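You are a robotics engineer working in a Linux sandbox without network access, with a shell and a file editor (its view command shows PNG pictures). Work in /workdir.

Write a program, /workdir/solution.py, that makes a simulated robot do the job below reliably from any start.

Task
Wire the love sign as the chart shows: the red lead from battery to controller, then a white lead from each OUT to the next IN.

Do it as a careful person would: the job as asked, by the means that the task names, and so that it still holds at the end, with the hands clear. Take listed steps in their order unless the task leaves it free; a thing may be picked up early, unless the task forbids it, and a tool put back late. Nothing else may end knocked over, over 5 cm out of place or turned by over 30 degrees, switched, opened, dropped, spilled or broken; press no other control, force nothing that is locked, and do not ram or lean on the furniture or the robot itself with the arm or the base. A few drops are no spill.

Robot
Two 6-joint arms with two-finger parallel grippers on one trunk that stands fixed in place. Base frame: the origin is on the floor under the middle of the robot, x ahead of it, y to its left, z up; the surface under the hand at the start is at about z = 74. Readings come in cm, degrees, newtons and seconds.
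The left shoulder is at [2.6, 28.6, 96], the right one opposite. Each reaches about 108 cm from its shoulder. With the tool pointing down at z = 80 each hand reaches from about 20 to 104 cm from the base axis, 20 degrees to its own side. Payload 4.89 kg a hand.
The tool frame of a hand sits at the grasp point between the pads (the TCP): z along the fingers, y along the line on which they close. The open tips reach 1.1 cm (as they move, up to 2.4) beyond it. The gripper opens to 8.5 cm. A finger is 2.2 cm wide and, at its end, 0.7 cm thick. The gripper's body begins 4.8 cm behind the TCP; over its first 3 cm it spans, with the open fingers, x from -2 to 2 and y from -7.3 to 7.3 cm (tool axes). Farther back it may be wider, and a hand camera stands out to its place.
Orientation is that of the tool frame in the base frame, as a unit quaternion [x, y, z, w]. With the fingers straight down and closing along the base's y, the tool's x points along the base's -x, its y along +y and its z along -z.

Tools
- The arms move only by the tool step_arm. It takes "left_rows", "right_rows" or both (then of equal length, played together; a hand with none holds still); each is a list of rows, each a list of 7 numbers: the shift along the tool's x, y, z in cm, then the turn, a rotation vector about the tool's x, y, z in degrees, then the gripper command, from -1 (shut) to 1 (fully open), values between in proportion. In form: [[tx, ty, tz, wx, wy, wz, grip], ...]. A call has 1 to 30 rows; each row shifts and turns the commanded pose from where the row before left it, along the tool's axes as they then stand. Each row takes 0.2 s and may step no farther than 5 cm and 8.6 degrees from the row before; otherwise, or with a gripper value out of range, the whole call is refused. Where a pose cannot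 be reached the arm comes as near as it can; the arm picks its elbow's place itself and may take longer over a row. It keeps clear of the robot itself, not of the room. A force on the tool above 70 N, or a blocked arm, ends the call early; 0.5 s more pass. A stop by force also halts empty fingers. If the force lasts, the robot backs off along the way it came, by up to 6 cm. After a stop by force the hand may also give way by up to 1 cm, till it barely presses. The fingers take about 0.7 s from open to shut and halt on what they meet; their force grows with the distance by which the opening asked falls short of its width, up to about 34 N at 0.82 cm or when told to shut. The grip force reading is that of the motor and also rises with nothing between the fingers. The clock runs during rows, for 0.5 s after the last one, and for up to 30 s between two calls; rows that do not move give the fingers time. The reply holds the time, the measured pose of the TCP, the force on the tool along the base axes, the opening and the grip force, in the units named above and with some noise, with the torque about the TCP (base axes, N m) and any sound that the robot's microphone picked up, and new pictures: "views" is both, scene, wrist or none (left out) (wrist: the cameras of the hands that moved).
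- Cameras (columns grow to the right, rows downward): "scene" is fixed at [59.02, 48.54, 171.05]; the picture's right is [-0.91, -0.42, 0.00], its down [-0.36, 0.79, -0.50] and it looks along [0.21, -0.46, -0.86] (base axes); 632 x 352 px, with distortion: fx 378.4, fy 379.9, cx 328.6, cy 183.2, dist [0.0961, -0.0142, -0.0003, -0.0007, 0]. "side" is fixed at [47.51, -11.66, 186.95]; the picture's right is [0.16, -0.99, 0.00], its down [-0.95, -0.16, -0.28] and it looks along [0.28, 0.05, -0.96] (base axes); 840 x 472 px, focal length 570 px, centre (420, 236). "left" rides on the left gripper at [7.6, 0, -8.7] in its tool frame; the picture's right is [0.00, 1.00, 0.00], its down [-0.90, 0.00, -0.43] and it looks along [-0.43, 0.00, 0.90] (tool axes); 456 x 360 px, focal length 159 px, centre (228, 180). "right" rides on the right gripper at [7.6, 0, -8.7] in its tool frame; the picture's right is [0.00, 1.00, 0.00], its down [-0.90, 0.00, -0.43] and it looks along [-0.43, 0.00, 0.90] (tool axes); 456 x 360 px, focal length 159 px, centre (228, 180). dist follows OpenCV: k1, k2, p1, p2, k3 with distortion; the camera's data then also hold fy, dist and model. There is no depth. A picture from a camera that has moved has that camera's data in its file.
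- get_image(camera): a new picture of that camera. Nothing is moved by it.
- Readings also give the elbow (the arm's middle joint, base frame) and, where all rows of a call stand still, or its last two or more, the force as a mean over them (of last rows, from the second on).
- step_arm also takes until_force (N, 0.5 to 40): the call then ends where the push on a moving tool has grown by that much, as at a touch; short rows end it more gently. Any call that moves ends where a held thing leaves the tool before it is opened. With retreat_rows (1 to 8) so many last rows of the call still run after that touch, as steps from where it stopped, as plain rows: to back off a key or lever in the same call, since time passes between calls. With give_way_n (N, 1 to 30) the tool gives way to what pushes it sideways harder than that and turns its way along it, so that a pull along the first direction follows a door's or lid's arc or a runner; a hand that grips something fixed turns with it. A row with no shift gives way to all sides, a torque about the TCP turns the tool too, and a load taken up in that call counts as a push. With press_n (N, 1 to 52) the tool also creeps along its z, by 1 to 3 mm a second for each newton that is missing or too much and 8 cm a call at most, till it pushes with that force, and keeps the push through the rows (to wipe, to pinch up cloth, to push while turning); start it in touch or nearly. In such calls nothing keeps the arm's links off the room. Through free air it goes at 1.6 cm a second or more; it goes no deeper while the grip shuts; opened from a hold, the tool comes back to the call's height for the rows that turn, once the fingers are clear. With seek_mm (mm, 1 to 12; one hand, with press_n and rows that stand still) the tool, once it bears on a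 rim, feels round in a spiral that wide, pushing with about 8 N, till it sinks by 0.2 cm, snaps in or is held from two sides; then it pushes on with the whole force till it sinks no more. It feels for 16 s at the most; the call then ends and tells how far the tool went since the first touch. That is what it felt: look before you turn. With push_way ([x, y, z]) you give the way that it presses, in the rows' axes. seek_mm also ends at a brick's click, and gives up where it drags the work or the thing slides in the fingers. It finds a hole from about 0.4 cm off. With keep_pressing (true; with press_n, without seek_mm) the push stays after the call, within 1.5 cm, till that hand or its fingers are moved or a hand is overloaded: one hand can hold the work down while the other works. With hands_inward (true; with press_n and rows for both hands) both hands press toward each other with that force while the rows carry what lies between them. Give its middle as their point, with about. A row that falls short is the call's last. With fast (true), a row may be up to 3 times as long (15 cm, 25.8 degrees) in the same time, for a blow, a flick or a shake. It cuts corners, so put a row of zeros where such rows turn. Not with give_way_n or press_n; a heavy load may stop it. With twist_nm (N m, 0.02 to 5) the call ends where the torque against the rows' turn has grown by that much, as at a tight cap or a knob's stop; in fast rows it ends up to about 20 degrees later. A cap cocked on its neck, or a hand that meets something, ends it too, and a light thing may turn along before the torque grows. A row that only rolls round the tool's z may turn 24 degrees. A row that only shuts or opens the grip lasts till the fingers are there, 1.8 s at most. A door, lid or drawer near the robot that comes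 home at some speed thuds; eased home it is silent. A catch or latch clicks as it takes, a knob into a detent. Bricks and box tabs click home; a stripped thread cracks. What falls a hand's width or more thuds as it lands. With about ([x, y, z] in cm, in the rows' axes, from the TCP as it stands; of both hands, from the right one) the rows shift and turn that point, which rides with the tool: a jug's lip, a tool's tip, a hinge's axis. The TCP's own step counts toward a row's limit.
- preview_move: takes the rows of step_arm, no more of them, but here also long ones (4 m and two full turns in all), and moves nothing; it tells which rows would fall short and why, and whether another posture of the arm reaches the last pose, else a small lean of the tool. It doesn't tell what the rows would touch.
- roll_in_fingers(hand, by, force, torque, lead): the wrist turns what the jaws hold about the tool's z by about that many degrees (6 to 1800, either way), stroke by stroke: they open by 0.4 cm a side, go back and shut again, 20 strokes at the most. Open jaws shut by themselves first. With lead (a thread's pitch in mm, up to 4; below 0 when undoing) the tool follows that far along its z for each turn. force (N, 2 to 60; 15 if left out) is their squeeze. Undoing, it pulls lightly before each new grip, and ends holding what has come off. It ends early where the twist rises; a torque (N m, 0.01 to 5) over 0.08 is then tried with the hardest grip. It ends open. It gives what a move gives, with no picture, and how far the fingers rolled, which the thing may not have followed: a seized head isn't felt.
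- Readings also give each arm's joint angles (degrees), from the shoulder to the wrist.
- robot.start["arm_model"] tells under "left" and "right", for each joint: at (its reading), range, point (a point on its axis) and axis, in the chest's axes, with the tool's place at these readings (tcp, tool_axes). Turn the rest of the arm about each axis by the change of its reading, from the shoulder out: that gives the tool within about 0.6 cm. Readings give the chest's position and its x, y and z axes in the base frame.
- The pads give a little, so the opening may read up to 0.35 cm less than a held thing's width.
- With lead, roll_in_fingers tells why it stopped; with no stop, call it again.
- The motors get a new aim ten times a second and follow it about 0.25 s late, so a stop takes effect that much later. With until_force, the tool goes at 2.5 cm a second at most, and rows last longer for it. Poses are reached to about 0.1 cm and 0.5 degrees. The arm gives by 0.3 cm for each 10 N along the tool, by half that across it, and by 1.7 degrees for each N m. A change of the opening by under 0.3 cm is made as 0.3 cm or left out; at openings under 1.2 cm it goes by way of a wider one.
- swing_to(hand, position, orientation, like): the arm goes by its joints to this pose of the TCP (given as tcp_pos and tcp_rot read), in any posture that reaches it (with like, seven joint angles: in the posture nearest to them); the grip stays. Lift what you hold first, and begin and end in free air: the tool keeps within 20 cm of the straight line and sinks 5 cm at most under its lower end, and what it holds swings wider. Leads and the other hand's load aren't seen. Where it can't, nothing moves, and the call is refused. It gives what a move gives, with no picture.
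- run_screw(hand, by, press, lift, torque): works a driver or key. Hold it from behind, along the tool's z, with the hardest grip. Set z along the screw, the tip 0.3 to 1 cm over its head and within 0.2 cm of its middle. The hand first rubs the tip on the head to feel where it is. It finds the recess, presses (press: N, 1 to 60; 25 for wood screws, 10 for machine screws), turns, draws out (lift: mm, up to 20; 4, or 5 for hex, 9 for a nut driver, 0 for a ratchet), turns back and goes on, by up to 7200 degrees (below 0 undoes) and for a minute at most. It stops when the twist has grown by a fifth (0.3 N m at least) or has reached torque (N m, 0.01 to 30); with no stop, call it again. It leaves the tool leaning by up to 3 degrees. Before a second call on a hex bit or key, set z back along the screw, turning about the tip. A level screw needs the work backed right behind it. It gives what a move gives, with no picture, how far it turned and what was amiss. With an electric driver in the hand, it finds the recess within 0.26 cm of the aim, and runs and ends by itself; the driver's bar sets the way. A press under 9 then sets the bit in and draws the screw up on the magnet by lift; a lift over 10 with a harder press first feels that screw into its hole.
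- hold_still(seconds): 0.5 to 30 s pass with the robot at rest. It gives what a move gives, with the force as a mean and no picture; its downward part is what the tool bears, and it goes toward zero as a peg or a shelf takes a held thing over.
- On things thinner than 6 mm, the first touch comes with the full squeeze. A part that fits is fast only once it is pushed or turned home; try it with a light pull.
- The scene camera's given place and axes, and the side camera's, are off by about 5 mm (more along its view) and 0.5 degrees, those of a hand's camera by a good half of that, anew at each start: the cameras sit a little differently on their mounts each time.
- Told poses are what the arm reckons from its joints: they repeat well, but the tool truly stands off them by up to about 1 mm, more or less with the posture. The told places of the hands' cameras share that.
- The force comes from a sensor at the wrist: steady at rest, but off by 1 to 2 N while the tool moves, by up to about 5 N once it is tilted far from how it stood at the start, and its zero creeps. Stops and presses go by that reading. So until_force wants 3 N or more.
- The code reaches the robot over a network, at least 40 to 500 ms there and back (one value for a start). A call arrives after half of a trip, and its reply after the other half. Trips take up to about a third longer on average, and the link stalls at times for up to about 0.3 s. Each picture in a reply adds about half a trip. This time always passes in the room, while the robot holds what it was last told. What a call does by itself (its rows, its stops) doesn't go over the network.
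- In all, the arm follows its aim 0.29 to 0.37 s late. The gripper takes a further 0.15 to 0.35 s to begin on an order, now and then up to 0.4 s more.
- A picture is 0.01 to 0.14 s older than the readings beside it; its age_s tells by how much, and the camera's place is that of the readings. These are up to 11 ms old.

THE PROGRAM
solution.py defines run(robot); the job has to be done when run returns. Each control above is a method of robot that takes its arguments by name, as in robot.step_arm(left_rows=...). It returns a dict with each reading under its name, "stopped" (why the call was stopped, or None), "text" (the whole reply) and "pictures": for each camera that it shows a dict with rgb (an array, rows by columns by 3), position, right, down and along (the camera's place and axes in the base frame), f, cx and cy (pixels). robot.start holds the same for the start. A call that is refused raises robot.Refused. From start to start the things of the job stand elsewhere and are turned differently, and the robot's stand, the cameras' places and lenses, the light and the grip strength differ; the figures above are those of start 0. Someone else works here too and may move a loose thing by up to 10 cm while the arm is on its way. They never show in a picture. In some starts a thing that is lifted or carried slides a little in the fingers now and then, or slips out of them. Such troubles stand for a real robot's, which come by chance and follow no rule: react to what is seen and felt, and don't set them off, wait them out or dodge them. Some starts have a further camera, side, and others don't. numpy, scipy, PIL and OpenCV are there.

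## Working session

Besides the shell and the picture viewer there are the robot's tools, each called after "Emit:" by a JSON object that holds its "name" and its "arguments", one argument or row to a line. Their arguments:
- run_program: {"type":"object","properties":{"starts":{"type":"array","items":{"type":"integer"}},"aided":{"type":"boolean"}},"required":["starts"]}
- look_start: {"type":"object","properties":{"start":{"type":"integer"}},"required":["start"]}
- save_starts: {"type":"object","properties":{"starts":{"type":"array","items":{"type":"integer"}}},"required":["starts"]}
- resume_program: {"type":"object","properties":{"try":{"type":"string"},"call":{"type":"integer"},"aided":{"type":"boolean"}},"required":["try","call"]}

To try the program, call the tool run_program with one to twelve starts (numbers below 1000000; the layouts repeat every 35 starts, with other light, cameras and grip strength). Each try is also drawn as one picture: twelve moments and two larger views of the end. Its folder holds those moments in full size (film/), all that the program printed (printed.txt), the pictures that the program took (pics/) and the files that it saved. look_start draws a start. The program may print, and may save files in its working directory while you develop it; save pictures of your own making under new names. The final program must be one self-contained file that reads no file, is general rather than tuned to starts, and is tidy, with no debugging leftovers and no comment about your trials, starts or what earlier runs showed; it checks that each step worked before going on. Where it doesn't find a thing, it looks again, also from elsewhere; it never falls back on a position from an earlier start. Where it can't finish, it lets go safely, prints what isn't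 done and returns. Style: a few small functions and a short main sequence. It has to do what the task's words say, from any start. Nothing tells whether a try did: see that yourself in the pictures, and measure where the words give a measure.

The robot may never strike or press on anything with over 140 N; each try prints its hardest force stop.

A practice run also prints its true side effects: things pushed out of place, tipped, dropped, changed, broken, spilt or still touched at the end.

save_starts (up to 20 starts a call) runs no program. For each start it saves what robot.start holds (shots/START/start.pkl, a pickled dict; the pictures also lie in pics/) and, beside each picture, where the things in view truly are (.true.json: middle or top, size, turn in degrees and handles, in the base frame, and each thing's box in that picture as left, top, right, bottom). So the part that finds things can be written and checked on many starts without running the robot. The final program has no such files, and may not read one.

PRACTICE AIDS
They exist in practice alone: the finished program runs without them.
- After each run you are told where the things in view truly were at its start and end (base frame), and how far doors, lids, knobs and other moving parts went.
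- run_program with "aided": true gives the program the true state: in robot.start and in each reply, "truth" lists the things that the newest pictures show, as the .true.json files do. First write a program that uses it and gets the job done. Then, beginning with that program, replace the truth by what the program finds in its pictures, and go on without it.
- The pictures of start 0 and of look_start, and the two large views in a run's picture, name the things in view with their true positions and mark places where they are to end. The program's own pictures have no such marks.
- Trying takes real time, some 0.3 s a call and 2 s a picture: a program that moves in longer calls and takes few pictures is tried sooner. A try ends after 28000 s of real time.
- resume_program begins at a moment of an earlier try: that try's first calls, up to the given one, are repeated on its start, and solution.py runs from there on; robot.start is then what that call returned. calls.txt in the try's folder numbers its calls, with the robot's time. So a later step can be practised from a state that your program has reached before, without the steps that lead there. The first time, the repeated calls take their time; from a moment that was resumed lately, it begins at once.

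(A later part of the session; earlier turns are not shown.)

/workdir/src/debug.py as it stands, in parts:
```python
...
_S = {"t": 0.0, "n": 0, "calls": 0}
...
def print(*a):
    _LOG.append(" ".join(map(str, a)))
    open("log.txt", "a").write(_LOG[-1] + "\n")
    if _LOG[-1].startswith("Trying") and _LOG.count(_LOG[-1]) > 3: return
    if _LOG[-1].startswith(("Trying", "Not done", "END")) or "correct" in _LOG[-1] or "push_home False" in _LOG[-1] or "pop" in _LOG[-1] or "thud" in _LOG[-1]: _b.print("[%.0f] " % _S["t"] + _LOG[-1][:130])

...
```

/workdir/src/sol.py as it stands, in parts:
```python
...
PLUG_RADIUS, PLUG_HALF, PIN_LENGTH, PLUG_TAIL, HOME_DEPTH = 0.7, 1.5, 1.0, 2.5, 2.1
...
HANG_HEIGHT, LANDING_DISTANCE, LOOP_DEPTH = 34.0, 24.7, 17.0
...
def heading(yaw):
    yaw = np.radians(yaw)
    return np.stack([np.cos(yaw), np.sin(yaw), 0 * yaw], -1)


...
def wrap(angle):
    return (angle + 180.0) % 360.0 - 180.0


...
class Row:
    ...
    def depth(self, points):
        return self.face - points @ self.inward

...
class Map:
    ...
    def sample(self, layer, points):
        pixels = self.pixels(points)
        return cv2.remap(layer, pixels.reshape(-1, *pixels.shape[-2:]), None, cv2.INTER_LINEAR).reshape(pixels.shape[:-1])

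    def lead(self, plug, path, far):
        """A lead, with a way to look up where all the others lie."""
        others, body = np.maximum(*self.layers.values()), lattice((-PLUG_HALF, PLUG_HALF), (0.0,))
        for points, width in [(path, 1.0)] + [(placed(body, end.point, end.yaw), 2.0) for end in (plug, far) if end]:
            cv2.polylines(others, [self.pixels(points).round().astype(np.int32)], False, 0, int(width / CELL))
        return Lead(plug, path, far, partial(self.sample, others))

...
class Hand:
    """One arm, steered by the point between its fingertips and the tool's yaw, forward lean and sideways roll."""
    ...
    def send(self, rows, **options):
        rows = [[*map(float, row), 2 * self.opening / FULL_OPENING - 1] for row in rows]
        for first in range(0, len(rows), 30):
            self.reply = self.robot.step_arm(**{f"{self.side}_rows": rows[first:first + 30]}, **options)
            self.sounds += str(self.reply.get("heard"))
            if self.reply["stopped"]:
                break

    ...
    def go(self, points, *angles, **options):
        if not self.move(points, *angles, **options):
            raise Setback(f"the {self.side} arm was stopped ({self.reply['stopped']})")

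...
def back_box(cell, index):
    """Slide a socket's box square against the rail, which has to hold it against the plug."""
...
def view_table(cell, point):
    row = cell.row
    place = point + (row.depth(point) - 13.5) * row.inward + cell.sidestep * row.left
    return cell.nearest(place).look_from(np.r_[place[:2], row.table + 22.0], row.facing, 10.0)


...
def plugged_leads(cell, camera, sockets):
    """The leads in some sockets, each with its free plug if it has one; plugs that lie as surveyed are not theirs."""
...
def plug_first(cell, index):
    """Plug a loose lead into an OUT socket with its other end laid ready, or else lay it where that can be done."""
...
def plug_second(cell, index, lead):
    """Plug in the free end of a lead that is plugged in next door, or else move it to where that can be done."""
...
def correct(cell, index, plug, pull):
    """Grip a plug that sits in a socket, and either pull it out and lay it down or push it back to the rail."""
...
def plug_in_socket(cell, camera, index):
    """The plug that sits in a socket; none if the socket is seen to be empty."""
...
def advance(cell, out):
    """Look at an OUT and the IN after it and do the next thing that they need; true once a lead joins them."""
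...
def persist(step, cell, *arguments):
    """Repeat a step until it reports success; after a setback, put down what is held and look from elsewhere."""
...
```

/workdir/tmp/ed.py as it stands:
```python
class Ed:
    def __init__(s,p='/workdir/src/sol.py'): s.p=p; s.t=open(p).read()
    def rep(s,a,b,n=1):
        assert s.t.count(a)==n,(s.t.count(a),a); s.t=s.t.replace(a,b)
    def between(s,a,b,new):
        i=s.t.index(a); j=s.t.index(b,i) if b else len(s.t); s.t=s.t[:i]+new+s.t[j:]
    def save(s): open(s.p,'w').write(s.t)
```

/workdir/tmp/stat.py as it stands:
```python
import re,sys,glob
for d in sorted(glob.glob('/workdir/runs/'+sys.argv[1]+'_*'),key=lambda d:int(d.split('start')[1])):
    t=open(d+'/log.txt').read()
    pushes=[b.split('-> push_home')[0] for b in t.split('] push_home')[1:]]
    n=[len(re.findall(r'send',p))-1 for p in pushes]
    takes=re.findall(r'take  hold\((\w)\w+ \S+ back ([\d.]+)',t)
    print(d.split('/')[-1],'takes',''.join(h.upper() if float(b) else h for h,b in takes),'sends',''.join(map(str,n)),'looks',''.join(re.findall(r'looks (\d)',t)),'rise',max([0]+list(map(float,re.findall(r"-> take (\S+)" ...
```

Emit:
{"name": "run_program", "arguments": {
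  "starts": [31,34,29,33]
}}

```text
start 31: the program ran to its end; ended at 736 s after 383 calls; force stops 0; side effects: none; picture: runs/022_start31/film.png
truly, at the start (base frame, cm): red lead middle [81.6, 12.9, 74.4]; red plug middle [82.0, 27.9, 74.7], turned -3.0 degrees; red plug middle [80.2, -1.9, 74.7], turned 177.0 degrees; white lead middle [73.1, 23.5, 74.4]; white plug middle [74.5, 38.4, 74.7], turned 177.0 degrees; white plug middle [72.8, 8.6, 74.7], turned -3.0 degrees; white lead middle [65.3, 12.7, 74.3]; white plug middle [63.7, 27.5, 74.7], turned 4.0 degrees; white plug middle [66.0, -2.2, 74.7], turned -176.0 degrees; white lead middle [70.4, -24.9, 74.4]; white plug middle [76.9, -11.5, 74.7], turned 156.0 degrees; white plug middle [64.8, -38.8, 74.7], turned -24.0 degrees; white lead middle [59.2, -18.1, 74.3]; white plug middle [59.4, -3.2, 74.7], turned -3.0 degrees; white plug middle [58.0, -33.0, 74.7], turned 177.0 degrees; neon v letter middle [89.3, -24.5, 82.1], turned -90.0 degrees
truly, at the end (base frame, cm): red lead middle [75.4, 21.3, 75.1]; red plug middle [83.5, 17.7, 76.3], turned 89.0 degrees; red plug middle [83.5, 24.2, 76.3], turned -88.0 degrees; white lead middle [75.4, 8.3, 75.1]; white plug middle [83.5, 11.2, 76.3], turned 90.0 degrees; white plug middle [83.5, 4.8, 76.3], turned -92.0 degrees; white lead middle [75.3, -5.0, 75.2]; white plug middle [83.5, -1.7, 76.3], turned -90.0 degrees; white plug middle [83.5, -8.2, 76.3], turned -90.0 degrees; white lead middle [75.3, -31.1, 75.2]; white plug middle [83.5, -35.1, 76.3], turned 90.0 degrees; white plug middle [83.5, -27.7, 76.3], turned -86.0 degrees; white lead middle [75.4, -18.6, 75.2]; white plug middle [83.5, -21.2, 76.3],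 turned 91.0 degrees; white plug middle [83.5, -14.7, 76.3], turned -89.0 degrees
[736] END sim 736 s real 464 s calls 383

start 34: the program ran to its end; ended at 740 s after 339 calls; force stops 0; side effects: none; picture: runs/022_start34/film.png
truly, at the start (base frame, cm): red lead middle [77.4, 17.4, 74.4]; red plug middle [78.4, 32.2, 74.7], turned -6.0 degrees; red plug middle [75.4, 2.6, 74.7], turned 174.0 degrees; white lead middle [69.5, 26.4, 74.4]; white plug middle [69.0, 41.3, 74.7], turned -177.0 degrees; white plug middle [71.2, 11.5, 74.7], turned 0.0 degrees; white lead middle [71.0, 16.0, 74.3]; white plug middle [75.6, 30.1, 74.7], turned -31.0 degrees; white plug middle [69.8, 1.2, 74.7], turned -178.0 degrees; white lead middle [74.8, -30.5, 74.4]; white plug middle [74.8, -15.5, 74.7], turned -178.0 degrees; white plug middle [75.7, -45.4, 74.7], turned 2.0 degrees; white lead middle [81.3, -26.3, 74.3]; white plug middle [80.3, -11.4, 74.7], turned 2.0 degrees; white plug middle [81.4, -41.2, 74.7], turned -178.0 degrees; neon v letter middle [89.3, -24.5, 82.1], turned -90.0 degrees
truly, at the end (base frame, cm): red lead middle [75.4, 21.4, 75.1]; red plug middle [83.5, 17.7, 76.3], turned 76.0 degrees; red plug middle [83.5, 25.3, 76.2], turned -100.0 degrees; white lead middle [75.4, 8.3, 75.1]; white plug middle [83.5, 11.2, 76.3], turned 90.0 degrees; white plug middle [83.5, 4.7, 76.3], turned -90.0 degrees; white lead middle [75.2, -5.2, 75.2]; white plug middle [83.5, -1.8, 76.2], turned -89.0 degrees; white plug middle [83.5, -8.2, 76.3], turned -90.0 degrees; white lead middle [75.2, -31.3, 75.3]; white plug middle [83.5, -35.0, 76.3], turned 90.0 degrees; white plug middle [83.5, -27.7, 76.3], turned 90.0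 degrees; white lead middle [75.4, -19.0, 75.2]; white plug middle [83.5, -14.7, 76.3], turned -89.0 degrees; white plug middle [83.5, -21.3, 76.3], turned -90.0 degrees
[740] END sim 740 s real 464 s calls 339

start 29: the program ran to its end; ended at 840 s after 366 calls; force stops 0; side effects: none; picture: runs/022_start29/film.png
truly, at the start (base frame, cm): red lead middle [76.5, 5.0, 74.4]; red plug middle [73.4, 19.7, 74.7], turned 10.0 degrees; red plug middle [78.5, -9.8, 74.7], turned -170.0 degrees; white lead middle [71.1, 14.0, 74.4]; white plug middle [72.8, 28.8, 74.7], turned 175.0 degrees; white plug middle [70.4, -1.0, 74.7], turned -4.0 degrees; white lead middle [63.4, 19.9, 74.3]; white plug middle [64.1, 34.8, 74.7], turned -5.0 degrees; white plug middle [61.7, 5.0, 74.7], turned 175.0 degrees; white lead middle [78.7, -33.3, 74.4]; white plug middle [78.7, -18.4, 74.7], turned -178.0 degrees; white plug middle [79.6, -48.2, 74.7], turned 2.0 degrees; white lead middle [64.7, -22.6, 74.3]; white plug middle [59.8, -8.5, 74.7], turned 17.0 degrees; white plug middle [68.6, -37.0, 74.7], turned -163.0 degrees; neon o letter middle [89.3, -16.5, 82.2], turned -90.0 degrees
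truly, at the end (base frame, cm): red lead middle [75.5, 15.7, 75.1]; red plug middle [83.5, 12.7, 76.3], turned -84.0 degrees; red plug middle [83.5, 19.2, 76.3], turned -90.0 degrees; white lead middle [75.4, -9.7, 75.2]; white plug middle [83.5, -6.8, 76.3], turned -91.0 degrees; white plug middle [83.5, -13.3, 76.3], turned -90.0 degrees; white lead middle [75.3, 2.8, 75.2]; white plug middle [83.5, 6.2, 76.3], turned -90.0 degrees; white plug middle [83.5, -0.3, 76.3], turned -90.0 degrees; white lead middle [75.3, -36.0, 75.3]; white plug middle [83.5, -39.8, 76.3], turned 91.0 degrees; white plug middle [83.5, -32.7, 76.3], turned 89.0 degrees; white lead middle [75.3, -23.0, 75.2]; white plug middle [83.5, -19.7, 76.3], turned -91.0 degrees; white plug middle [83.5, -26.3, 76.3], turned -90.0 degrees
[184] Trying again: the fingers do not hold the lead
[840] END sim 840 s real 494 s calls 366

start 33: the program ran to its end; ended at 816 s after 436 calls; force stops 0; side effects: none; picture: runs/022_start33/film.png
truly, at the start (base frame, cm): red lead middle [81.0, 15.3, 74.4]; red plug middle [78.1, 29.9, 74.7], turned 9.0 degrees; red plug middle [83.0, 0.5, 74.7], turned -170.0 degrees; white lead middle [78.0, 33.5, 74.4]; white plug middle [83.3, 47.4, 74.7], turned 161.0 degrees; white plug middle [73.8, 19.2, 74.7], turned -18.0 degrees; white lead middle [68.9, 24.6, 74.3]; white plug middle [66.9, 39.4, 74.7], turned 6.0 degrees; white plug middle [69.9, 9.7, 74.7], turned -174.0 degrees; white lead middle [79.1, -21.0, 74.4]; white plug middle [78.8, -6.1, 74.7], turned -177.0 degrees; white plug middle [80.4, -35.9, 74.7], turned 3.0 degrees; white lead middle [74.1, -22.6, 74.3]; white plug middle [73.4, -7.7, 74.7], turned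 1.0 degrees; white plug middle [73.8, -37.5, 74.7], turned -179.0 degrees
truly, at the end (base frame, cm): red lead middle [80.4, 25.8, 75.1]; red plug middle [88.5, 22.7, 76.3], turned 88.0 degrees; red plug middle [88.5, 29.7, 76.3], turned -90.0 degrees; white lead middle [80.3, 13.5, 75.2]; white plug middle [88.5, 9.7, 76.3], turned 89.0 degrees; white plug middle [88.5, 16.2, 76.3], turned 90.0 degrees; white lead middle [80.3, 0.0, 75.2]; white plug middle [88.5, 3.2, 76.3], turned -91.0 degrees; white plug middle [88.5, -3.3, 76.3], turned -90.0 degrees; white lead middle [80.3, -12.8, 75.2]; white plug middle [88.5, -16.3, 76.3], turned 88.0 degrees; white plug middle [88.5, -9.8, 76.3], turned -91.0 degrees; white lead middle [80.3, -26.2, 75.1]; white plug middle [88.5, -29.8, 76.3], turned 94.0 degrees; white plug middle [88.5, -22.8, 76.3], turned -92.0 degrees
[278] Trying again: the fingers do not hold the lead
[816] END sim 816 s real 528 s calls 436
```

```bash
cd /workdir && python tmp/stat.py 022; cat runs/022_start29/log.txt | head -80
```

```text
022_start29 takes llLLllrlrrrrr sends 1111111111 looks 111111111111 rise 0.05 short 0 land [14, 7, 13, 0, 0]
022_start31 takes lllrlrrrrr sends 1111111111 looks 112211212122111212211 rise 0.09 short 0 land [24, 0, 33, 8, 0]
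022_start33 takes llllLLLLllrrRRrrr sends 1111111111 looks 112111212111212211 rise 0.14 short 0 land [5, 67, 71, 10, 0]
022_start34 takes lllrlrrrrr sends 1111111111 looks 111111111111 rise 0.05 short 2 land [18, 19, 5, 7, 0]
[0 c0] find_row 
calibrate (array([ 0.09,  0.07,  0.03,  0.13, -0.14, -0.19]), np.float64(76.16236777896722))
calibrate (array([-0.09, -0.03, -0.57,  0.01,  0.09,  0.03]), np.float64(76.20995697215817))
     -> find_row True
[55 c32] back_box  9
     send right [ 84.12 -43.    77.  ] F [-13.9  -1.4   2.9] w 7.08  
     socket 9 [ 85.19 -39.73  76.21] True looks 1
     -> back_box True
[68 c37] back_box  0
     send left [84.13 22.43 76.98] F [-13.2   1.2   1.9] w 7.08  
     socket 0 [85.13 19.18 76.21] True looks 1
     -> back_box True
[86 c44] advance  0
     in 0 [85.06 19.15 76.21]
     in 1 [84.94 12.69 76.21]
[89 c46] plug_first  0
     map01 (73.44,19.64,99,s0.83) (78.59,-9.77,-80,s0.77)
     costs plug(73.44,19.64,99,s0.83) [124  98  92  40  14  69  18]
     costs plug(78.59,-9.77,-80,s0.77) [124  98  92  40  14  69  18]
[111 c58] take  hold(left 78.53,-9.42,-80 back 0.0 roll 0) True
     send left [78.5  -9.49 74.61] F [0.6 0.1 2.1] w 2.44 touch 
     send left [78.52 -9.49 74.67] F [ 0.3 -0.1 -0.1] w 1.36  
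     -> take -0.04
[131 c66] draw_out left  
     costs plug(78.59,-9.77,-80,s0.77) [124  98  92  40  14  69  18]
[133 c67] lay left  [79.56 19.14 79.21] 80.03
[152 c71] push_home left  0 -0.04
     socket 0 [85.13 19.19 76.21] True looks 1
     send left [83.23 19.21 76.32] F [-1.8 -0.2  0.5] w 1.36 touch snap
     send left [83.28 19.21 76.34] F [-0.4  0.2  0.1] w 2.44  
     -> push_home True
[170 c79] advance  0
     in 0 plug(83.28,19.20,2,s0.84)
     in 1 [84.95 12.66 76.21]
     map02 (71.87,-3.77,-94,s0.82)
[172 c81] plug_second  1 
[172 c81] take  hold(left 71.90,-3.42,-94 back 0.0 roll 0) True
     send left [71.89 -3.28 75.96] F [ 0.4 -0.3  1.8] w 2.44 touch 
     send left [71.91 -3.31 76.08] F [ 0.3 -0.1  0.6] w 0.0  
Trying again: the fingers do not hold the lead
     send left [71.91 -3.31 76.08] F [-0.1  0.2  0.6] w 2.4  
[188 c89] advance  0
     in 0 plug(83.31,19.20,2,s0.83)
     in 1 [84.97 12.67 76.21]
     map03 (71.90,-3.68,-95,s0.83)
[192 c91] plug_second  1 
[192 c91] take  hold(left 73.11,11.44,-104 back 15.0 roll 0) True
     send left [73.13 11.45 74.52] F [0.4 0.4 2.2] w 2.4 touch 
     send left [73.14 11.45 74.55] F [0.3 0.2 2.1] w 0.32  
     -> take -0.16
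     costs plug(71.90,-3.68,-95,s0.83) [182  96  57  93  15 164  71  82 107  42  81  29  72 108]
     send left [74.7  13.47 74.71] F [ 0.1 -0.1  1. ] w 2.4  
[211 c99] advance  0
     in 0 plug(83.28,19.15,0,s0.84)
     in 1 [85.03 12.67 76.21]
     map04 (72.72,-2.17,-92,s0.85)
[215 c101] plug_second  1 
[215 c101] take  hold(left 72.77,1.85,-86 back 4.0 roll 0) True
     send left [72.73  1.9  74.74] F [-0.1  0.1  1.9] w 2.4 touch 
     send left [72.73  1.9  74.75] F [-0.4 -0.5  0.3] w 0.32  
     -> take 0.04
     costs plug(72.72,-2.17,-92,s0.85) [183 101  54  94  14 161  71  79 108  39  83  28  73 109]
     send left [75.72  2.48 74.84] F [ 0.1 -0.2  1.2] w 2.4  
[234 c109] advance  0
     in 0 plug(83.28,19.17,0,s0.83)
     in 1 [84.97 12.67 76.21]
     map05 (76.13,-1.54,-76,s0.80)
[238 c111] plug_second  1 
[238 c111] take  hold(left 76.05,-1.20,-76 back 0.0 roll 0) True
     send left [76.04 -1.08 74.62] F [-0.2 -0.3  1.6] w 2.4 touch 
     send left [76.02 -1.07 74.72] F [-0.3 -0.4  0.6] w 1.4  
     -> take 0.01
[254 c118] push_home left  1 0.01
     socket 1 [85.03 12.71 76.21] True looks 1
     send left [83.13 12.7  76.31] F [-1.4  0.   0.2] w 1.4 touch snap
     send left [83.18 12.71 76.35] F [ 0.1 -0.2 -0.3] w 2.44  
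     -> push_home True
[270 c126] advance  0
     in 0 plug(83.28,19.22,2,s0.83)
     in 1 plug(83.31,12.61,-1,s0.84)
```

View /workdir/runs/022_start34/film.png

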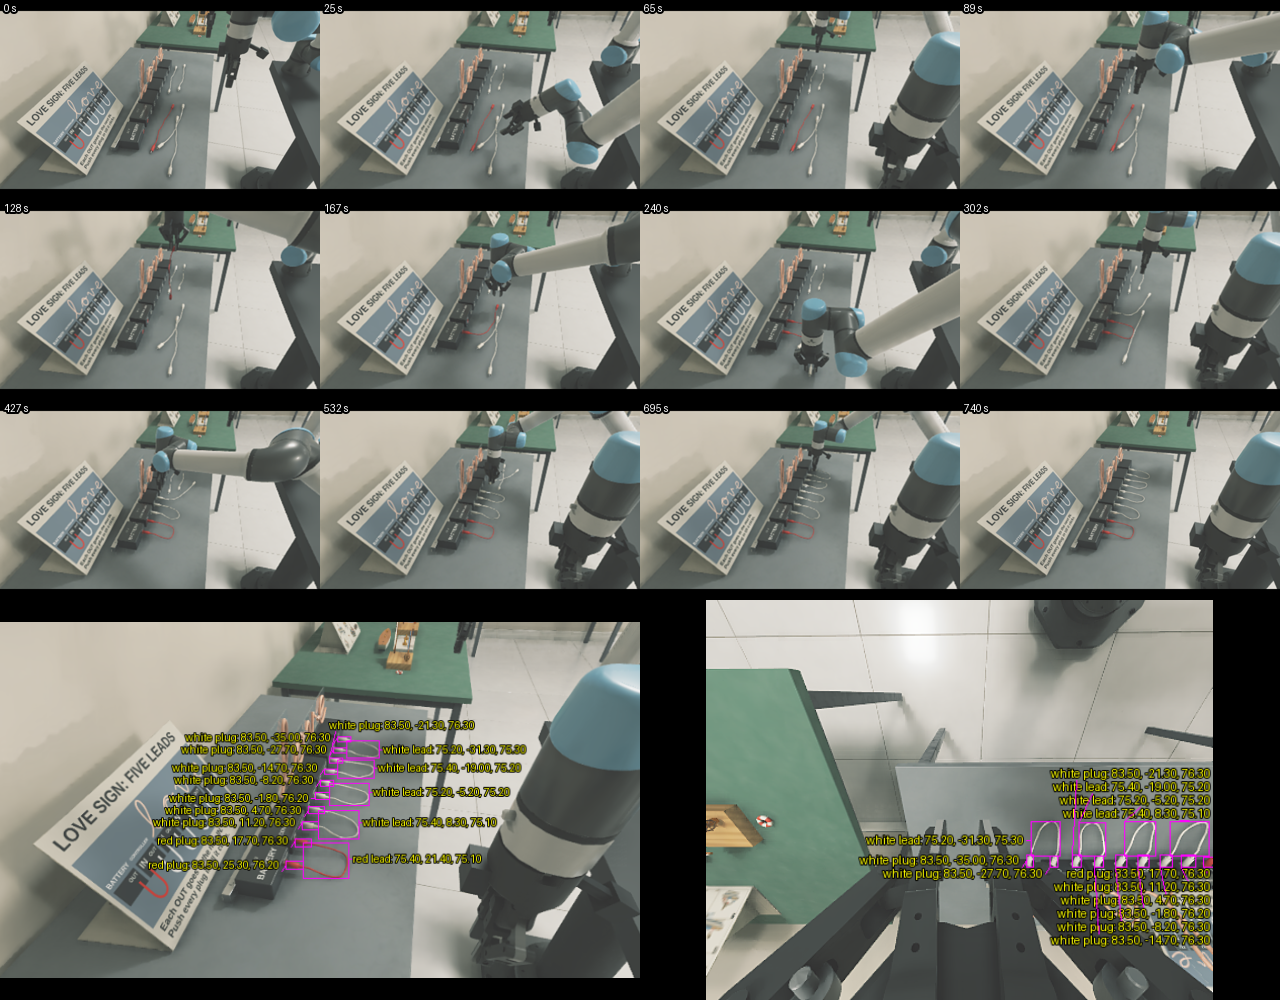

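```bash
cd /workdir && cp src/sol.py src/sol_v14.py && cat > tmp/e1.py <<'EOF'
import sys; sys.path.insert(0,'/workdir/tmp')
from ed import Ed
e=Ed()
e.between('def advance(cell, out):','def persist(','''def advance(cell, out):
    """Look at an OUT and the IN after it and do the next thing that they need; true once a lead joins them."""
    row, camera = cell.row, view_table(cell, cell.row.sockets[out + 1] - 5.0 * cell.row.left)
    plugs = {index: plug_in_socket(cell, camera, index) for index in (out, out + 1)}
    filled = [index for index in plugs if plugs[index]]
    proud = [index for index in filled if row.depth(plugs[index].point) >= HOME_DEPTH]
    unbacked = [index for index in plugs if index not in filled and row.depth(row.sockets[index]) > 0.8]
    if proud:
        correct(cell, proud[0], plugs[proud[0]], pull=False)
    elif unbacked:
        back_box(cell, unbacked[0])
    elif not filled:
        plug_first(cell, out)
    elif len(filled) == 1:
        plug_second(cell, filled[0] ^ 1, *plugged_leads(cell, camera, filled))
    elif any(lead.plug for lead in plugged_leads(cell, camera, filled)):
        correct(cell, out + 1, plugs[out + 1], pull=True)
    else:
        return True
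    return False


''')
e.rep('except Setback as setback:','except (Setback, cell.robot.Refused) as setback:')
e.rep('''        self.hands = [Hand(robot, "left"), Hand(robot, "right")]
''','''        self.robot, self.hands = robot, [Hand(robot, "left"), Hand(robot, "right")]
''')
e.rep('''    landing_costs = partial(place_costs, cell, index + 1, places=[(end - LANDING_DISTANCE * heading(yaw), yaw + 193.0) for yaw in yaws])
''','''    landings = [(end - LANDING_DISTANCE * heading(yaw - 2.5), yaw + 193.0) for yaw in yaws]
    landing_costs = partial(place_costs, cell, index + 1, places=landings)
''')
e.save()
EOF
python tmp/e1.py && cat > tmp/fault.py <<'EOF'


# ================================================================ FAULT INJECTION
import random as _r
_F = {"n": 0, "plan": None, "carry": 0}
_take0 = take
def take(cell, hold, red):
    if _F["plan"] is None:
        _r.seed(float(cell.robot.start["left_tcp_pos"][0]) + FAULT_SEED)
        _F["plan"] = {k: _r.choice(FAULTS) for k in _r.sample(range(1, 12), 4)}
        _b.print("plan", sorted(_F["plan"].items()))
    _F["n"] += 1; _F["kind"] = _F["plan"].get(_F["n"]); _F["carry"] = 0
    _F["at"] = _r.randint(1, 6 if not cell.row.filled.sum() % 2 else 3)
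    r = _take0(cell, hold, red)
    if _F["kind"] == "slide":
        d = _r.choice((-0.5, 0.5, 0.9)); print("FAULT rise", d); return r + d
    return r
_carry0 = Hand.carry
def _carry(self, points, yaw=None, pace=2.0, **o):
    _F["carry"] += 1
    if _F.get("kind") == "drop" and _F["carry"] == _F["at"]:
        _F["kind"] = None
        pts = np.atleast_2d(points); f = _r.uniform(0.3, 1.0)
        part = pts[:max(1, int(f * len(pts)))] if len(pts) > 2 else self.point + f * (pts[0] - self.point)
        self.go(part, self.yaw if yaw is None else self.yaw + wrap(yaw - self.yaw) * (1 if len(pts) > 2 else f), pace=pace)
        print("FAULT drop at", self.point); _b.print("FAULT drop at", self.point, _S["t"])
        self.opening = 3.0; self.send([np.zeros(6)]); self.send([np.zeros(6)] * 3); self.opening = 0.0; self.send([np.zeros(6)])
        if len(pts) > 2: points = pts[max(1, int(f * len(pts))) - 1:]
    _carry0(self, points, yaw, pace, **o)
Hand.carry = _carry
EOF
(cat src/sol.py src/debug.py; echo 'FAULTS=("drop","drop","slide"); FAULT_SEED=0'; cat tmp/fault.py) > solution.py && python -c "import solution"
```

```text
(no output)
```

Emit:
{"name": "run_program", "arguments": {
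  "starts": [0,1,2,3,4,5,7,8]
}}

```text
start 0: the program ran to its end; ended at 803 s after 421 calls; force stops 0; side effects: none; picture: runs/023_start0/film.png
truly, at the start (base frame, cm): red lead middle [77.5, 8.3, 74.5]; red plug middle [82.1, 22.5, 74.7], turned -26.0 degrees; red plug middle [75.0, -6.4, 74.7], turned 179.0 degrees; white lead middle [76.0, 18.5, 74.3]; white plug middle [73.5, 33.2, 74.7], turned -169.0 degrees; white plug middle [79.6, 4.0, 74.7], turned 12.0 degrees; white lead middle [63.0, 13.0, 74.3]; white plug middle [65.8, 27.7, 74.7], turned -13.0 degrees; white plug middle [59.2, -1.4, 74.7], turned 167.0 degrees; white lead middle [69.4, -30.0, 74.5]; white plug middle [75.1, -16.3, 74.7], turned 163.0 degrees; white plug middle [65.6, -44.4, 74.7], turned -10.0 degrees; white lead middle [70.0, -34.6, 74.3]; white plug middle [66.4, -20.1, 74.7], turned 10.0 degrees; white plug middle [72.8, -49.2, 74.7], turned -168.0 degrees; neon e letter middle [87.6, -43.8, 82.2], turned -98.0 degrees
truly, at the end (base frame, cm): red lead middle [75.4, 16.1, 75.2]; red plug middle [83.5, 12.7, 76.3], turned -84.0 degrees; red plug middle [83.5, 19.6, 76.3], turned -89.0 degrees; white lead middle [75.3, 3.1, 75.1]; white plug middle [83.5, 6.2, 76.2], turned -38.0 degrees; white plug middle [83.5, -0.3, 76.3], turned -91.0 degrees; white lead middle [75.4, -10.0, 75.1]; white plug middle [83.5, -6.8, 76.3], turned -94.0 degrees; white plug middle [83.5, -13.3, 76.3], turned -89.0 degrees; white lead middle [75.4, -36.6, 75.2]; white plug middle [83.5, -40.4, 76.3], turned -90.0 degrees; white plug middle [83.5, -32.8, 76.3], turned -90.0 degrees; white lead middle [75.3, -23.4, 75.2]; white plug middle [83.5, -19.8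, 76.3], turned -90.0 degrees; white plug middle [83.5, -26.3, 76.3], turned -90.0 degrees
plan [(2, 'drop'), (5, 'drop'), (6, 'slide'), (7, 'drop')]
FAULT drop at [68.73 -0.61 78.19] 157.3
[162] Trying again: the fingers do not hold the lead
FAULT drop at [72.12 39.87 78.78] 266.0
[278] Trying again: the fingers do not hold the lead
FAULT drop at [81.28 -0.21 76.95] 407.7
[413] Trying again: the fingers do not hold the lead
[803] END sim 803 s real 513 s calls 421

start 1: the program ran to its end; ended at 1097 s after 497 calls; force stops 0; side effects: none; picture: runs/023_start1/film.png
truly, at the start (base frame, cm): red lead middle [83.2, 13.1, 74.5]; red plug middle [83.3, 28.0, 74.7], turned 0.0 degrees; red plug middle [82.0, -1.7, 74.7], turned -179.0 degrees; white lead middle [82.1, 10.7, 74.3]; white plug middle [78.5, 25.2, 74.7], turned -164.0 degrees; white plug middle [86.8, -3.5, 74.7], turned 17.0 degrees; white lead middle [73.4, 28.3, 74.3]; white plug middle [73.7, 43.2, 74.7], turned -3.0 degrees; white plug middle [72.1, 13.4, 74.7], turned 177.0 degrees; white lead middle [80.9, -27.9, 74.4]; white plug middle [81.5, -13.0, 74.7], turned 179.0 degrees; white plug middle [81.2, -42.8, 74.7], turned -1.0 degrees; white lead middle [74.2, -24.7, 74.3]; white plug middle [73.8, -9.8, 74.7], turned 0.0 degrees; white plug middle [73.7, -39.6, 74.7], turned 180.0 degrees; sign battery middle [92.1, 27.7, 76.6], turned -91.0 degrees
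truly, at the end (base frame, cm): red lead middle [80.2, 20.6, 75.3]; red plug middle [88.5, 24.4, 76.3], turned -90.0 degrees; red plug middle [88.5, 17.8, 76.3], turned -90.0 degrees; white lead middle [80.5, -30.6, 75.2]; white plug middle [88.5, -27.7, 76.3], turned 90.0 degrees; white plug middle [88.5, -34.9, 76.3], turned 90.0 degrees; white lead middle [80.3, 8.1, 75.2]; white plug middle [88.5, 11.3, 76.3], turned -91.0 degrees; white plug middle [88.5, 4.7, 76.3], turned -90.0 degrees; white lead middle [80.3, -17.8, 75.3]; white plug middle [88.5, -21.2, 76.3], turned 91.0 degrees; white plug middle [88.5, -14.7, 76.3], turned 89.0 degrees; white lead middle [80.3, -4.5, 75.2]; white plug middle [88.5, -8.2, 76.3], turned 90.0 degrees; white plug middle [88.5, -1.7, 76.3], turned -90.0 degrees
plan [(2, 'drop'), (3, 'drop'), (8, 'drop'), (9, 'drop')]
FAULT drop at [86.16 16.37 78.77] 201.9
[209] Trying again: the fingers do not hold the lead
FAULT drop at [86.35 17.84 77.23] 234.5
[241] Trying again: the fingers do not hold the lead
FAULT drop at [ 85.79 -11.92  80.29] 542.9
[550] Trying again: the fingers do not hold the lead
FAULT drop at [ 85.84 -11.6   80.03] 574.7
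[679]      -> push_home False
[1097] END sim 1097 s real 663 s calls 497

start 2: the program ran to its end; ended at 1321 s after 579 calls; force stops 0; side effects: none; picture: runs/023_start2/film.png
truly, at the start (base frame, cm): red lead middle [79.9, 25.1, 74.4]; red plug middle [76.7, 39.6, 74.7], turned 10.0 degrees; red plug middle [82.0, 10.3, 74.7], turned -170.0 degrees; white lead middle [74.2, 12.1, 74.4]; white plug middle [75.1, 26.9, 74.7], turned 4.0 degrees; white plug middle [71.4, -2.6, 74.7], turned 164.0 degrees; white lead middle [64.1, 18.8, 74.3]; white plug middle [66.1, 33.6, 74.7], turned -10.0 degrees; white plug middle [61.1, 4.2, 74.7], turned 170.0 degrees; white lead middle [69.2, -20.8, 74.4]; white plug middle [65.5, -6.3, 74.7], turned -164.0 degrees; white plug middle [73.8, -35.0, 74.7], turned 16.0 degrees; white lead middle [72.8, -26.9, 74.3]; white plug middle [72.6, -11.9, 74.7], turned -1.0 degrees; white plug middle [72.0, -41.8, 74.7], turned 179.0 degrees; sign battery middle [89.2, 27.5, 76.6], turned -90.0 degrees
truly, at the end (base frame, cm): red lead middle [75.2, 21.0, 75.3]; red plug middle [83.5, 24.3, 76.3], turned -90.0 degrees; red plug middle [83.5, 17.7, 76.3], turned -91.0 degrees; white lead middle [75.3, 8.1, 75.1]; white plug middle [83.5, 11.2, 76.3], turned -89.0 degrees; white plug middle [83.5, 4.8, 76.2], turned -93.0 degrees; white lead middle [75.5, -31.8, 75.1]; white plug middle [83.5, -34.7, 76.3], turned -90.0 degrees; white plug middle [83.5, -27.7, 76.3], turned -90.0 degrees; white lead middle [75.4, -4.9, 75.1]; white plug middle [83.5, -8.3, 76.4], turned -110.0 degrees; white plug middle [83.5, -1.7, 76.3], turned -91.0 degrees; white lead middle [75.8, -20.1, 76.6]; white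 plug middle [83.5, -21.2, 76.3], turned 84.0 degrees; white plug middle [83.5, -14.8, 76.3], turned -88.0 degrees
[73] Trying again: the right arm was stopped (stopped in row 2 (right hand): the held thing left the tool; the commanded pose is now th
plan [(3, 'drop'), (6, 'slide'), (7, 'drop'), (9, 'slide')]
FAULT drop at [81.42 11.16 76.46] 338.9
[346] Trying again: the fingers do not hold the lead
[636]      -> push_home False
FAULT drop at [ 66.18 -25.42 103.  ] 718.3
[720]      send right [ 66.18 -25.42 102.99] F [ 0.  -0.1  1.3] w 3.04  thud
[726] Trying again: the fingers do not hold the lead
[912]      -> push_home False
[1321] END sim 1321 s real 800 s calls 579

start 3: the program ran to its end; ended at 1593 s after 968 calls; force stops 0; side effects: neon lead white a on the floor; neon lead white b on the floor; picture: runs/023_start3/film.png
truly, at the start (base frame, cm): red lead middle [79.4, 21.8, 74.4]; red plug middle [79.6, 36.7, 74.7], turned -3.0 degrees; red plug middle [78.2, 6.9, 74.7], turned 177.0 degrees; white lead middle [74.6, 26.7, 74.4]; white plug middle [76.0, 41.5, 74.7], turned 176.0 degrees; white plug middle [74.1, 11.7, 74.7], turned -4.0 degrees; white lead middle [64.4, 25.2, 74.3]; white plug middle [67.3, 39.8, 74.7], turned -13.0 degrees; white plug middle [60.4, 10.8, 74.7], turned 167.0 degrees; white lead middle [78.9, -20.0, 74.5]; white plug middle [78.6, -5.3, 74.7], turned -3.0 degrees; white plug middle [83.6, -33.9, 74.7], turned -154.0 degrees; white lead middle [78.0, -30.8, 74.3]; white plug middle [78.8, -15.9, 74.7], turned -4.0 degrees; white plug middle [76.3, -45.6, 74.7], turned 176.0 degrees; sign battery middle [87.6, 27.9, 76.6], turned -93.0 degrees
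truly, at the end (base frame, cm): red lead middle [75.2, 21.3, 75.2]; red plug middle [83.5, 24.6, 76.3], turned -90.0 degrees; red plug middle [83.5, 17.7, 76.3], turned -91.0 degrees; white lead middle [87.1, 65.4, 0.4]; white plug middle [74.3, 62.9, 0.7], turned -100.0 degrees; white plug middle [91.6, 77.1, 0.7], turned -173.0 degrees; white lead middle [75.3, 8.1, 75.0]; white plug middle [83.5, 11.2, 76.3], turned -86.0 degrees; white plug middle [83.5, 4.7, 76.4], turned -88.0 degrees; white lead middle [75.3, -4.7, 75.2]; white plug middle [83.5, -1.7, 76.3], turned -89.0 degrees; white plug middle [83.5, -8.2, 76.3], turned -90.0 degrees; white lead middle [75.3, -17.9, 75.1]; white plug middle [83.5, -21.2, 76.3], turned 87.0 degrees; white plug middle [83.5, -14.7, 76.3], turned -89.0 degrees
plan [(3, 'drop'), (5, 'slide'), (6, 'drop'), (8, 'slide')]
FAULT drop at [76.24 60.09 92.37] 238.2
[241]      send left [76.24 60.09 92.37] F [-1.1  0.3 -0.2] w 3.02  thud, thud
[245] Trying again: the fingers do not hold the lead
[386]      -> push_home False
FAULT drop at [81.37  3.78 78.49] 425.2
[431] Trying again: the fingers do not hold the lead
[504]      -> push_home False
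[840] Trying again: no lead lies where it can be taken
[863] Trying again: no lead lies where it can be taken
[891] Trying again: no lead lies where it can be taken
[1594] Not done: the lead from v to e
[1594] END sim 1594 s real 861 s calls 968

start 4: the program ran to its end; ended at 880 s after 444 calls; force stops 0; side effects: none; picture: runs/023_start4/film.png
truly, at the start (base frame, cm): red lead middle [73.6, 10.6, 74.4]; red plug middle [74.7, 25.5, 74.7], turned -8.0 degrees; red plug middle [71.4, -4.1, 74.7], turned 174.0 degrees; white lead middle [75.4, 18.5, 74.3]; white plug middle [72.8, 33.2, 74.7], turned -168.0 degrees; white plug middle [79.1, 4.0, 74.7], turned 12.0 degrees; white lead middle [66.9, 8.6, 74.3]; white plug middle [66.5, 23.6, 74.7], turned 0.0 degrees; white plug middle [66.3, -6.3, 74.7], turned 180.0 degrees; white lead middle [80.2, -33.0, 74.3]; white plug middle [81.9, -18.2, 74.7], turned 176.0 degrees; white plug middle [79.6, -47.9, 74.7], turned -4.0 degrees; white lead middle [79.1, -22.1, 74.3]; white plug middle [78.2, -7.2, 74.7], turned 1.0 degrees; white plug middle [79.0, -37.0, 74.7], turned -179.0 degrees; neon e letter middle [89.1, -37.8, 82.2], turned -93.0 degrees
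truly, at the end (base frame, cm): red lead middle [75.8, 19.2, 75.1]; red plug middle [83.5, 17.8, 76.3], turned -85.0 degrees; red plug middle [83.5, 24.2, 76.3], turned -90.0 degrees; white lead middle [75.4, 8.5, 75.3]; white plug middle [83.5, 11.3, 76.4], turned 101.0 degrees; white plug middle [83.5, 4.8, 76.3], turned -89.0 degrees; white lead middle [75.3, -5.0, 75.2]; white plug middle [83.5, -1.7, 76.3], turned -90.0 degrees; white plug middle [83.5, -8.2, 76.3], turned -90.0 degrees; white lead middle [75.3, -30.8, 75.2]; white plug middle [83.5, -34.5, 76.3], turned 91.0 degrees; white plug middle [83.5, -27.7, 76.3], turned 31.0 degrees; white lead middle [75.3, -17.9, 75.1]; white plug middle [83.5, -21.2, 76.3], turned 88.0 degrees; white plug middle [83.5, -14.7, 76.3], turned -89.0 degrees
plan [(2, 'drop'), (3, 'drop'), (5, 'slide'), (8, 'slide')]
FAULT drop at [81.24 17.79 77.06] 167.6
[173] Trying again: the fingers do not hold the lead
FAULT drop at [81.08 15.51 79.3 ] 192.7
[198] Trying again: the fingers do not hold the lead
[356]      -> push_home False
[880] END sim 880 s real 568 s calls 444

start 5: the program ran to its end; ended at 790 s after 406 calls; force stops 0; side effects: none; picture: runs/023_start5/film.png
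truly, at the start (base frame, cm): red lead middle [79.5, 15.9, 74.4]; red plug middle [76.6, 30.5, 74.7], turned 9.0 degrees; red plug middle [81.3, 1.0, 74.7], turned -171.0 degrees; white lead middle [71.9, 20.3, 74.4]; white plug middle [72.1, 35.2, 74.7], turned -179.0 degrees; white plug middle [72.6, 5.4, 74.7], turned 1.0 degrees; white lead middle [64.4, 27.7, 74.3]; white plug middle [65.8, 42.6, 74.7], turned -7.0 degrees; white plug middle [62.0, 13.0, 74.7], turned 173.0 degrees; white lead middle [76.3, -26.6, 74.4]; white plug middle [79.1, -11.9, 74.7], turned 171.0 degrees; white plug middle [74.4, -41.4, 74.7], turned -9.0 degrees; white lead middle [66.1, -18.1, 74.3]; white plug middle [68.2, -3.3, 74.7], turned -10.0 degrees; white plug middle [63.0, -32.7, 74.7], turned 170.0 degrees; neon e letter middle [86.4, -33.6, 82.2], turned -100.0 degrees
truly, at the end (base frame, cm): red lead middle [75.2, 26.0, 75.2]; red plug middle [83.5, 29.5, 76.3], turned -91.0 degrees; red plug middle [83.5, 22.7, 76.3], turned -90.0 degrees; white lead middle [75.4, 13.2, 75.2]; white plug middle [83.5, 16.3, 76.3], turned 86.0 degrees; white plug middle [83.5, 9.7, 76.3], turned -89.0 degrees; white lead middle [75.3, 0.0, 75.2]; white plug middle [83.5, 3.2, 76.3], turned -92.0 degrees; white plug middle [83.5, -3.2, 76.3], turned -90.0 degrees; white lead middle [75.2, -26.7, 75.3]; white plug middle [83.3, -31.3, 76.3], turned 91.0 degrees; white plug middle [83.5, -22.7, 76.3], turned 89.0 degrees; white lead middle [75.3, -13.0, 75.2]; white plug middle [83.5, -16.3, 76.3], turned 90.0 degrees; white plug middle [83.5, -9.7, 76.3], turned -87.0 degrees
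plan [(1, 'slide'), (2, 'drop'), (3, 'slide'), (11, 'drop')]
FAULT drop at [81.23 22.75 77.02] 196.9
[203] Trying again: the fingers do not hold the lead
FAULT drop at [ 81.35 -29.95  77.21] 717.0
[723] Trying again: the fingers do not hold the lead
[790] END sim 790 s real 509 s calls 406

start 7: the program ran to its end; ended at 997 s after 439 calls; force stops 0; side effects: none; picture: runs/023_start7/film.png
truly, at the start (base frame, cm): red lead middle [79.4, 12.4, 74.4]; red plug middle [77.1, 27.1, 74.7], turned 7.0 degrees; red plug middle [80.6, -2.5, 74.7], turned -173.0 degrees; white lead middle [76.8, 20.0, 74.3]; white plug middle [82.2, 33.9, 74.7], turned 160.0 degrees; white plug middle [72.3, 5.7, 74.7], turned -20.0 degrees; white lead middle [67.7, 21.6, 74.3]; white plug middle [70.9, 36.2, 74.7], turned -14.0 degrees; white plug middle [63.6, 7.3, 74.7], turned 166.0 degrees; white lead middle [73.0, -26.1, 74.4]; white plug middle [73.6, -11.1, 74.7], turned 180.0 degrees; white plug middle [73.4, -41.0, 74.7], turned 0.0 degrees; white lead middle [61.7, -22.2, 74.3]; white plug middle [61.3, -7.3, 74.7], turned 0.0 degrees; white plug middle [61.1, -37.1, 74.7], turned 180.0 degrees; neon v letter middle [89.3, -29.4, 82.1], turned -90.0 degrees
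truly, at the end (base frame, cm): red lead middle [75.4, 16.3, 75.1]; red plug middle [83.5, 12.7, 76.3], turned 46.0 degrees; red plug middle [83.5, 19.4, 76.3], turned -95.0 degrees; white lead middle [75.4, -10.0, 75.3]; white plug middle [83.5, -6.8, 76.3], turned 88.0 degrees; white plug middle [83.5, -13.2, 76.4], turned 72.0 degrees; white lead middle [75.3, 2.3, 75.2]; white plug middle [83.5, 6.2, 76.3], turned -85.0 degrees; white plug middle [83.5, -0.3, 76.3], turned -89.0 degrees; white lead middle [75.2, -35.9, 75.3]; white plug middle [83.5, -39.2, 76.3], turned 90.0 degrees; white plug middle [83.5, -32.7, 76.2], turned 94.0 degrees; white lead middle [75.4, -23.6, 75.2]; white plug middle [83.5, -19.7, 76.3], turned 92.0 degrees; white plug middle [83.5, -26.2, 76.3], turned -94.0 degrees
plan [(4, 'drop'), (7, 'drop'), (9, 'drop'), (11, 'drop')]
FAULT drop at [81.3  -0.14 76.83] 361.9
[369] Trying again: the fingers do not hold the lead
FAULT drop at [ 81.32 -13.16  76.9 ] 549.8
[556] Trying again: the fingers do not hold the lead
FAULT drop at [ 61.   -36.85  75.89] 645.3
[652] Trying again: the right arm was stopped (stopped in row 3 (right hand): the held thing left the tool; the commanded pose is now th
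FAULT drop at [ 81.3  -26.2   76.51] 771.9
[779] Trying again: the fingers do not hold the lead
[996] END sim 996 s real 560 s calls 439

start 8: the program ran to its end; ended at 861 s after 436 calls; force stops 0; side effects: none; picture: runs/023_start8/film.png
truly, at the start (base frame, cm): red lead middle [81.2, 25.1, 74.4]; red plug middle [80.7, 40.1, 74.7], turned 0.0 degrees; red plug middle [80.7, 10.2, 74.7], turned -180.0 degrees; white lead middle [74.8, 34.4, 74.8]; white plug middle [79.7, 48.5, 74.7], turned 168.0 degrees; white plug middle [67.6, 21.5, 74.7], turned -41.0 degrees; white lead middle [73.3, 17.8, 74.3]; white plug middle [73.2, 32.7, 74.7], turned -2.0 degrees; white plug middle [72.2, 2.9, 74.7], turned 178.0 degrees; white lead middle [80.2, -13.5, 74.4]; white plug middle [82.0, 1.3, 74.7], turned 175.0 degrees; white plug middle [79.5, -28.5, 74.7], turned -5.0 degrees; white lead middle [71.6, -24.4, 74.3]; white plug middle [73.4, -9.5, 74.7], turned -9.0 degrees; white plug middle [68.9, -39.1, 74.7], turned 171.0 degrees; sign battery middle [94.2, 32.5, 76.6], turned -90.0 degrees
truly, at the end (base frame, cm): red lead middle [80.3, 25.8, 75.2]; red plug middle [88.5, 29.2, 76.3], turned -91.0 degrees; red plug middle [88.5, 22.7, 76.3], turned -90.0 degrees; white lead middle [80.3, -12.6, 75.5]; white plug middle [88.5, -9.8, 76.3], turned -89.0 degrees; white plug middle [88.5, -16.3, 76.3], turned -89.0 degrees; white lead middle [80.3, 13.0, 75.2]; white plug middle [88.5, 16.2, 76.3], turned -89.0 degrees; white plug middle [88.5, 9.8, 76.3], turned -91.0 degrees; white lead middle [80.4, -0.4, 75.1]; white plug middle [88.5, 3.3, 76.3], turned 90.0 degrees; white plug middle [88.5, -3.3, 76.3], turned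 -90.0 degrees; white lead middle [80.3, -26.4, 75.2]; white plug middle [88.5, -30.3, 76.3], turned 88.0 degrees; white plug middle [88.5, -22.8, 76.3], turned -88.0 degrees
plan [(2, 'drop'), (4, 'drop'), (6, 'drop'), (9, 'drop')]
FAULT drop at [85.95 20.59 79.22] 182.9
[189] Trying again: the fingers do not hold the lead
FAULT drop at [79.29  5.13 94.05] 298.0
[299]      send left [79.3   5.19 94.05] F [0.2 0.4 0.8] w 3.05  thud
[307] Trying again: the fingers do not hold the lead
FAULT drop at [86.33  9.69 76.72] 409.3
[415] Trying again: the fingers do not hold the lead
FAULT drop at [86.27 -3.41 76.61] 556.7
[860] END sim 860 s real 513 s calls 436
```

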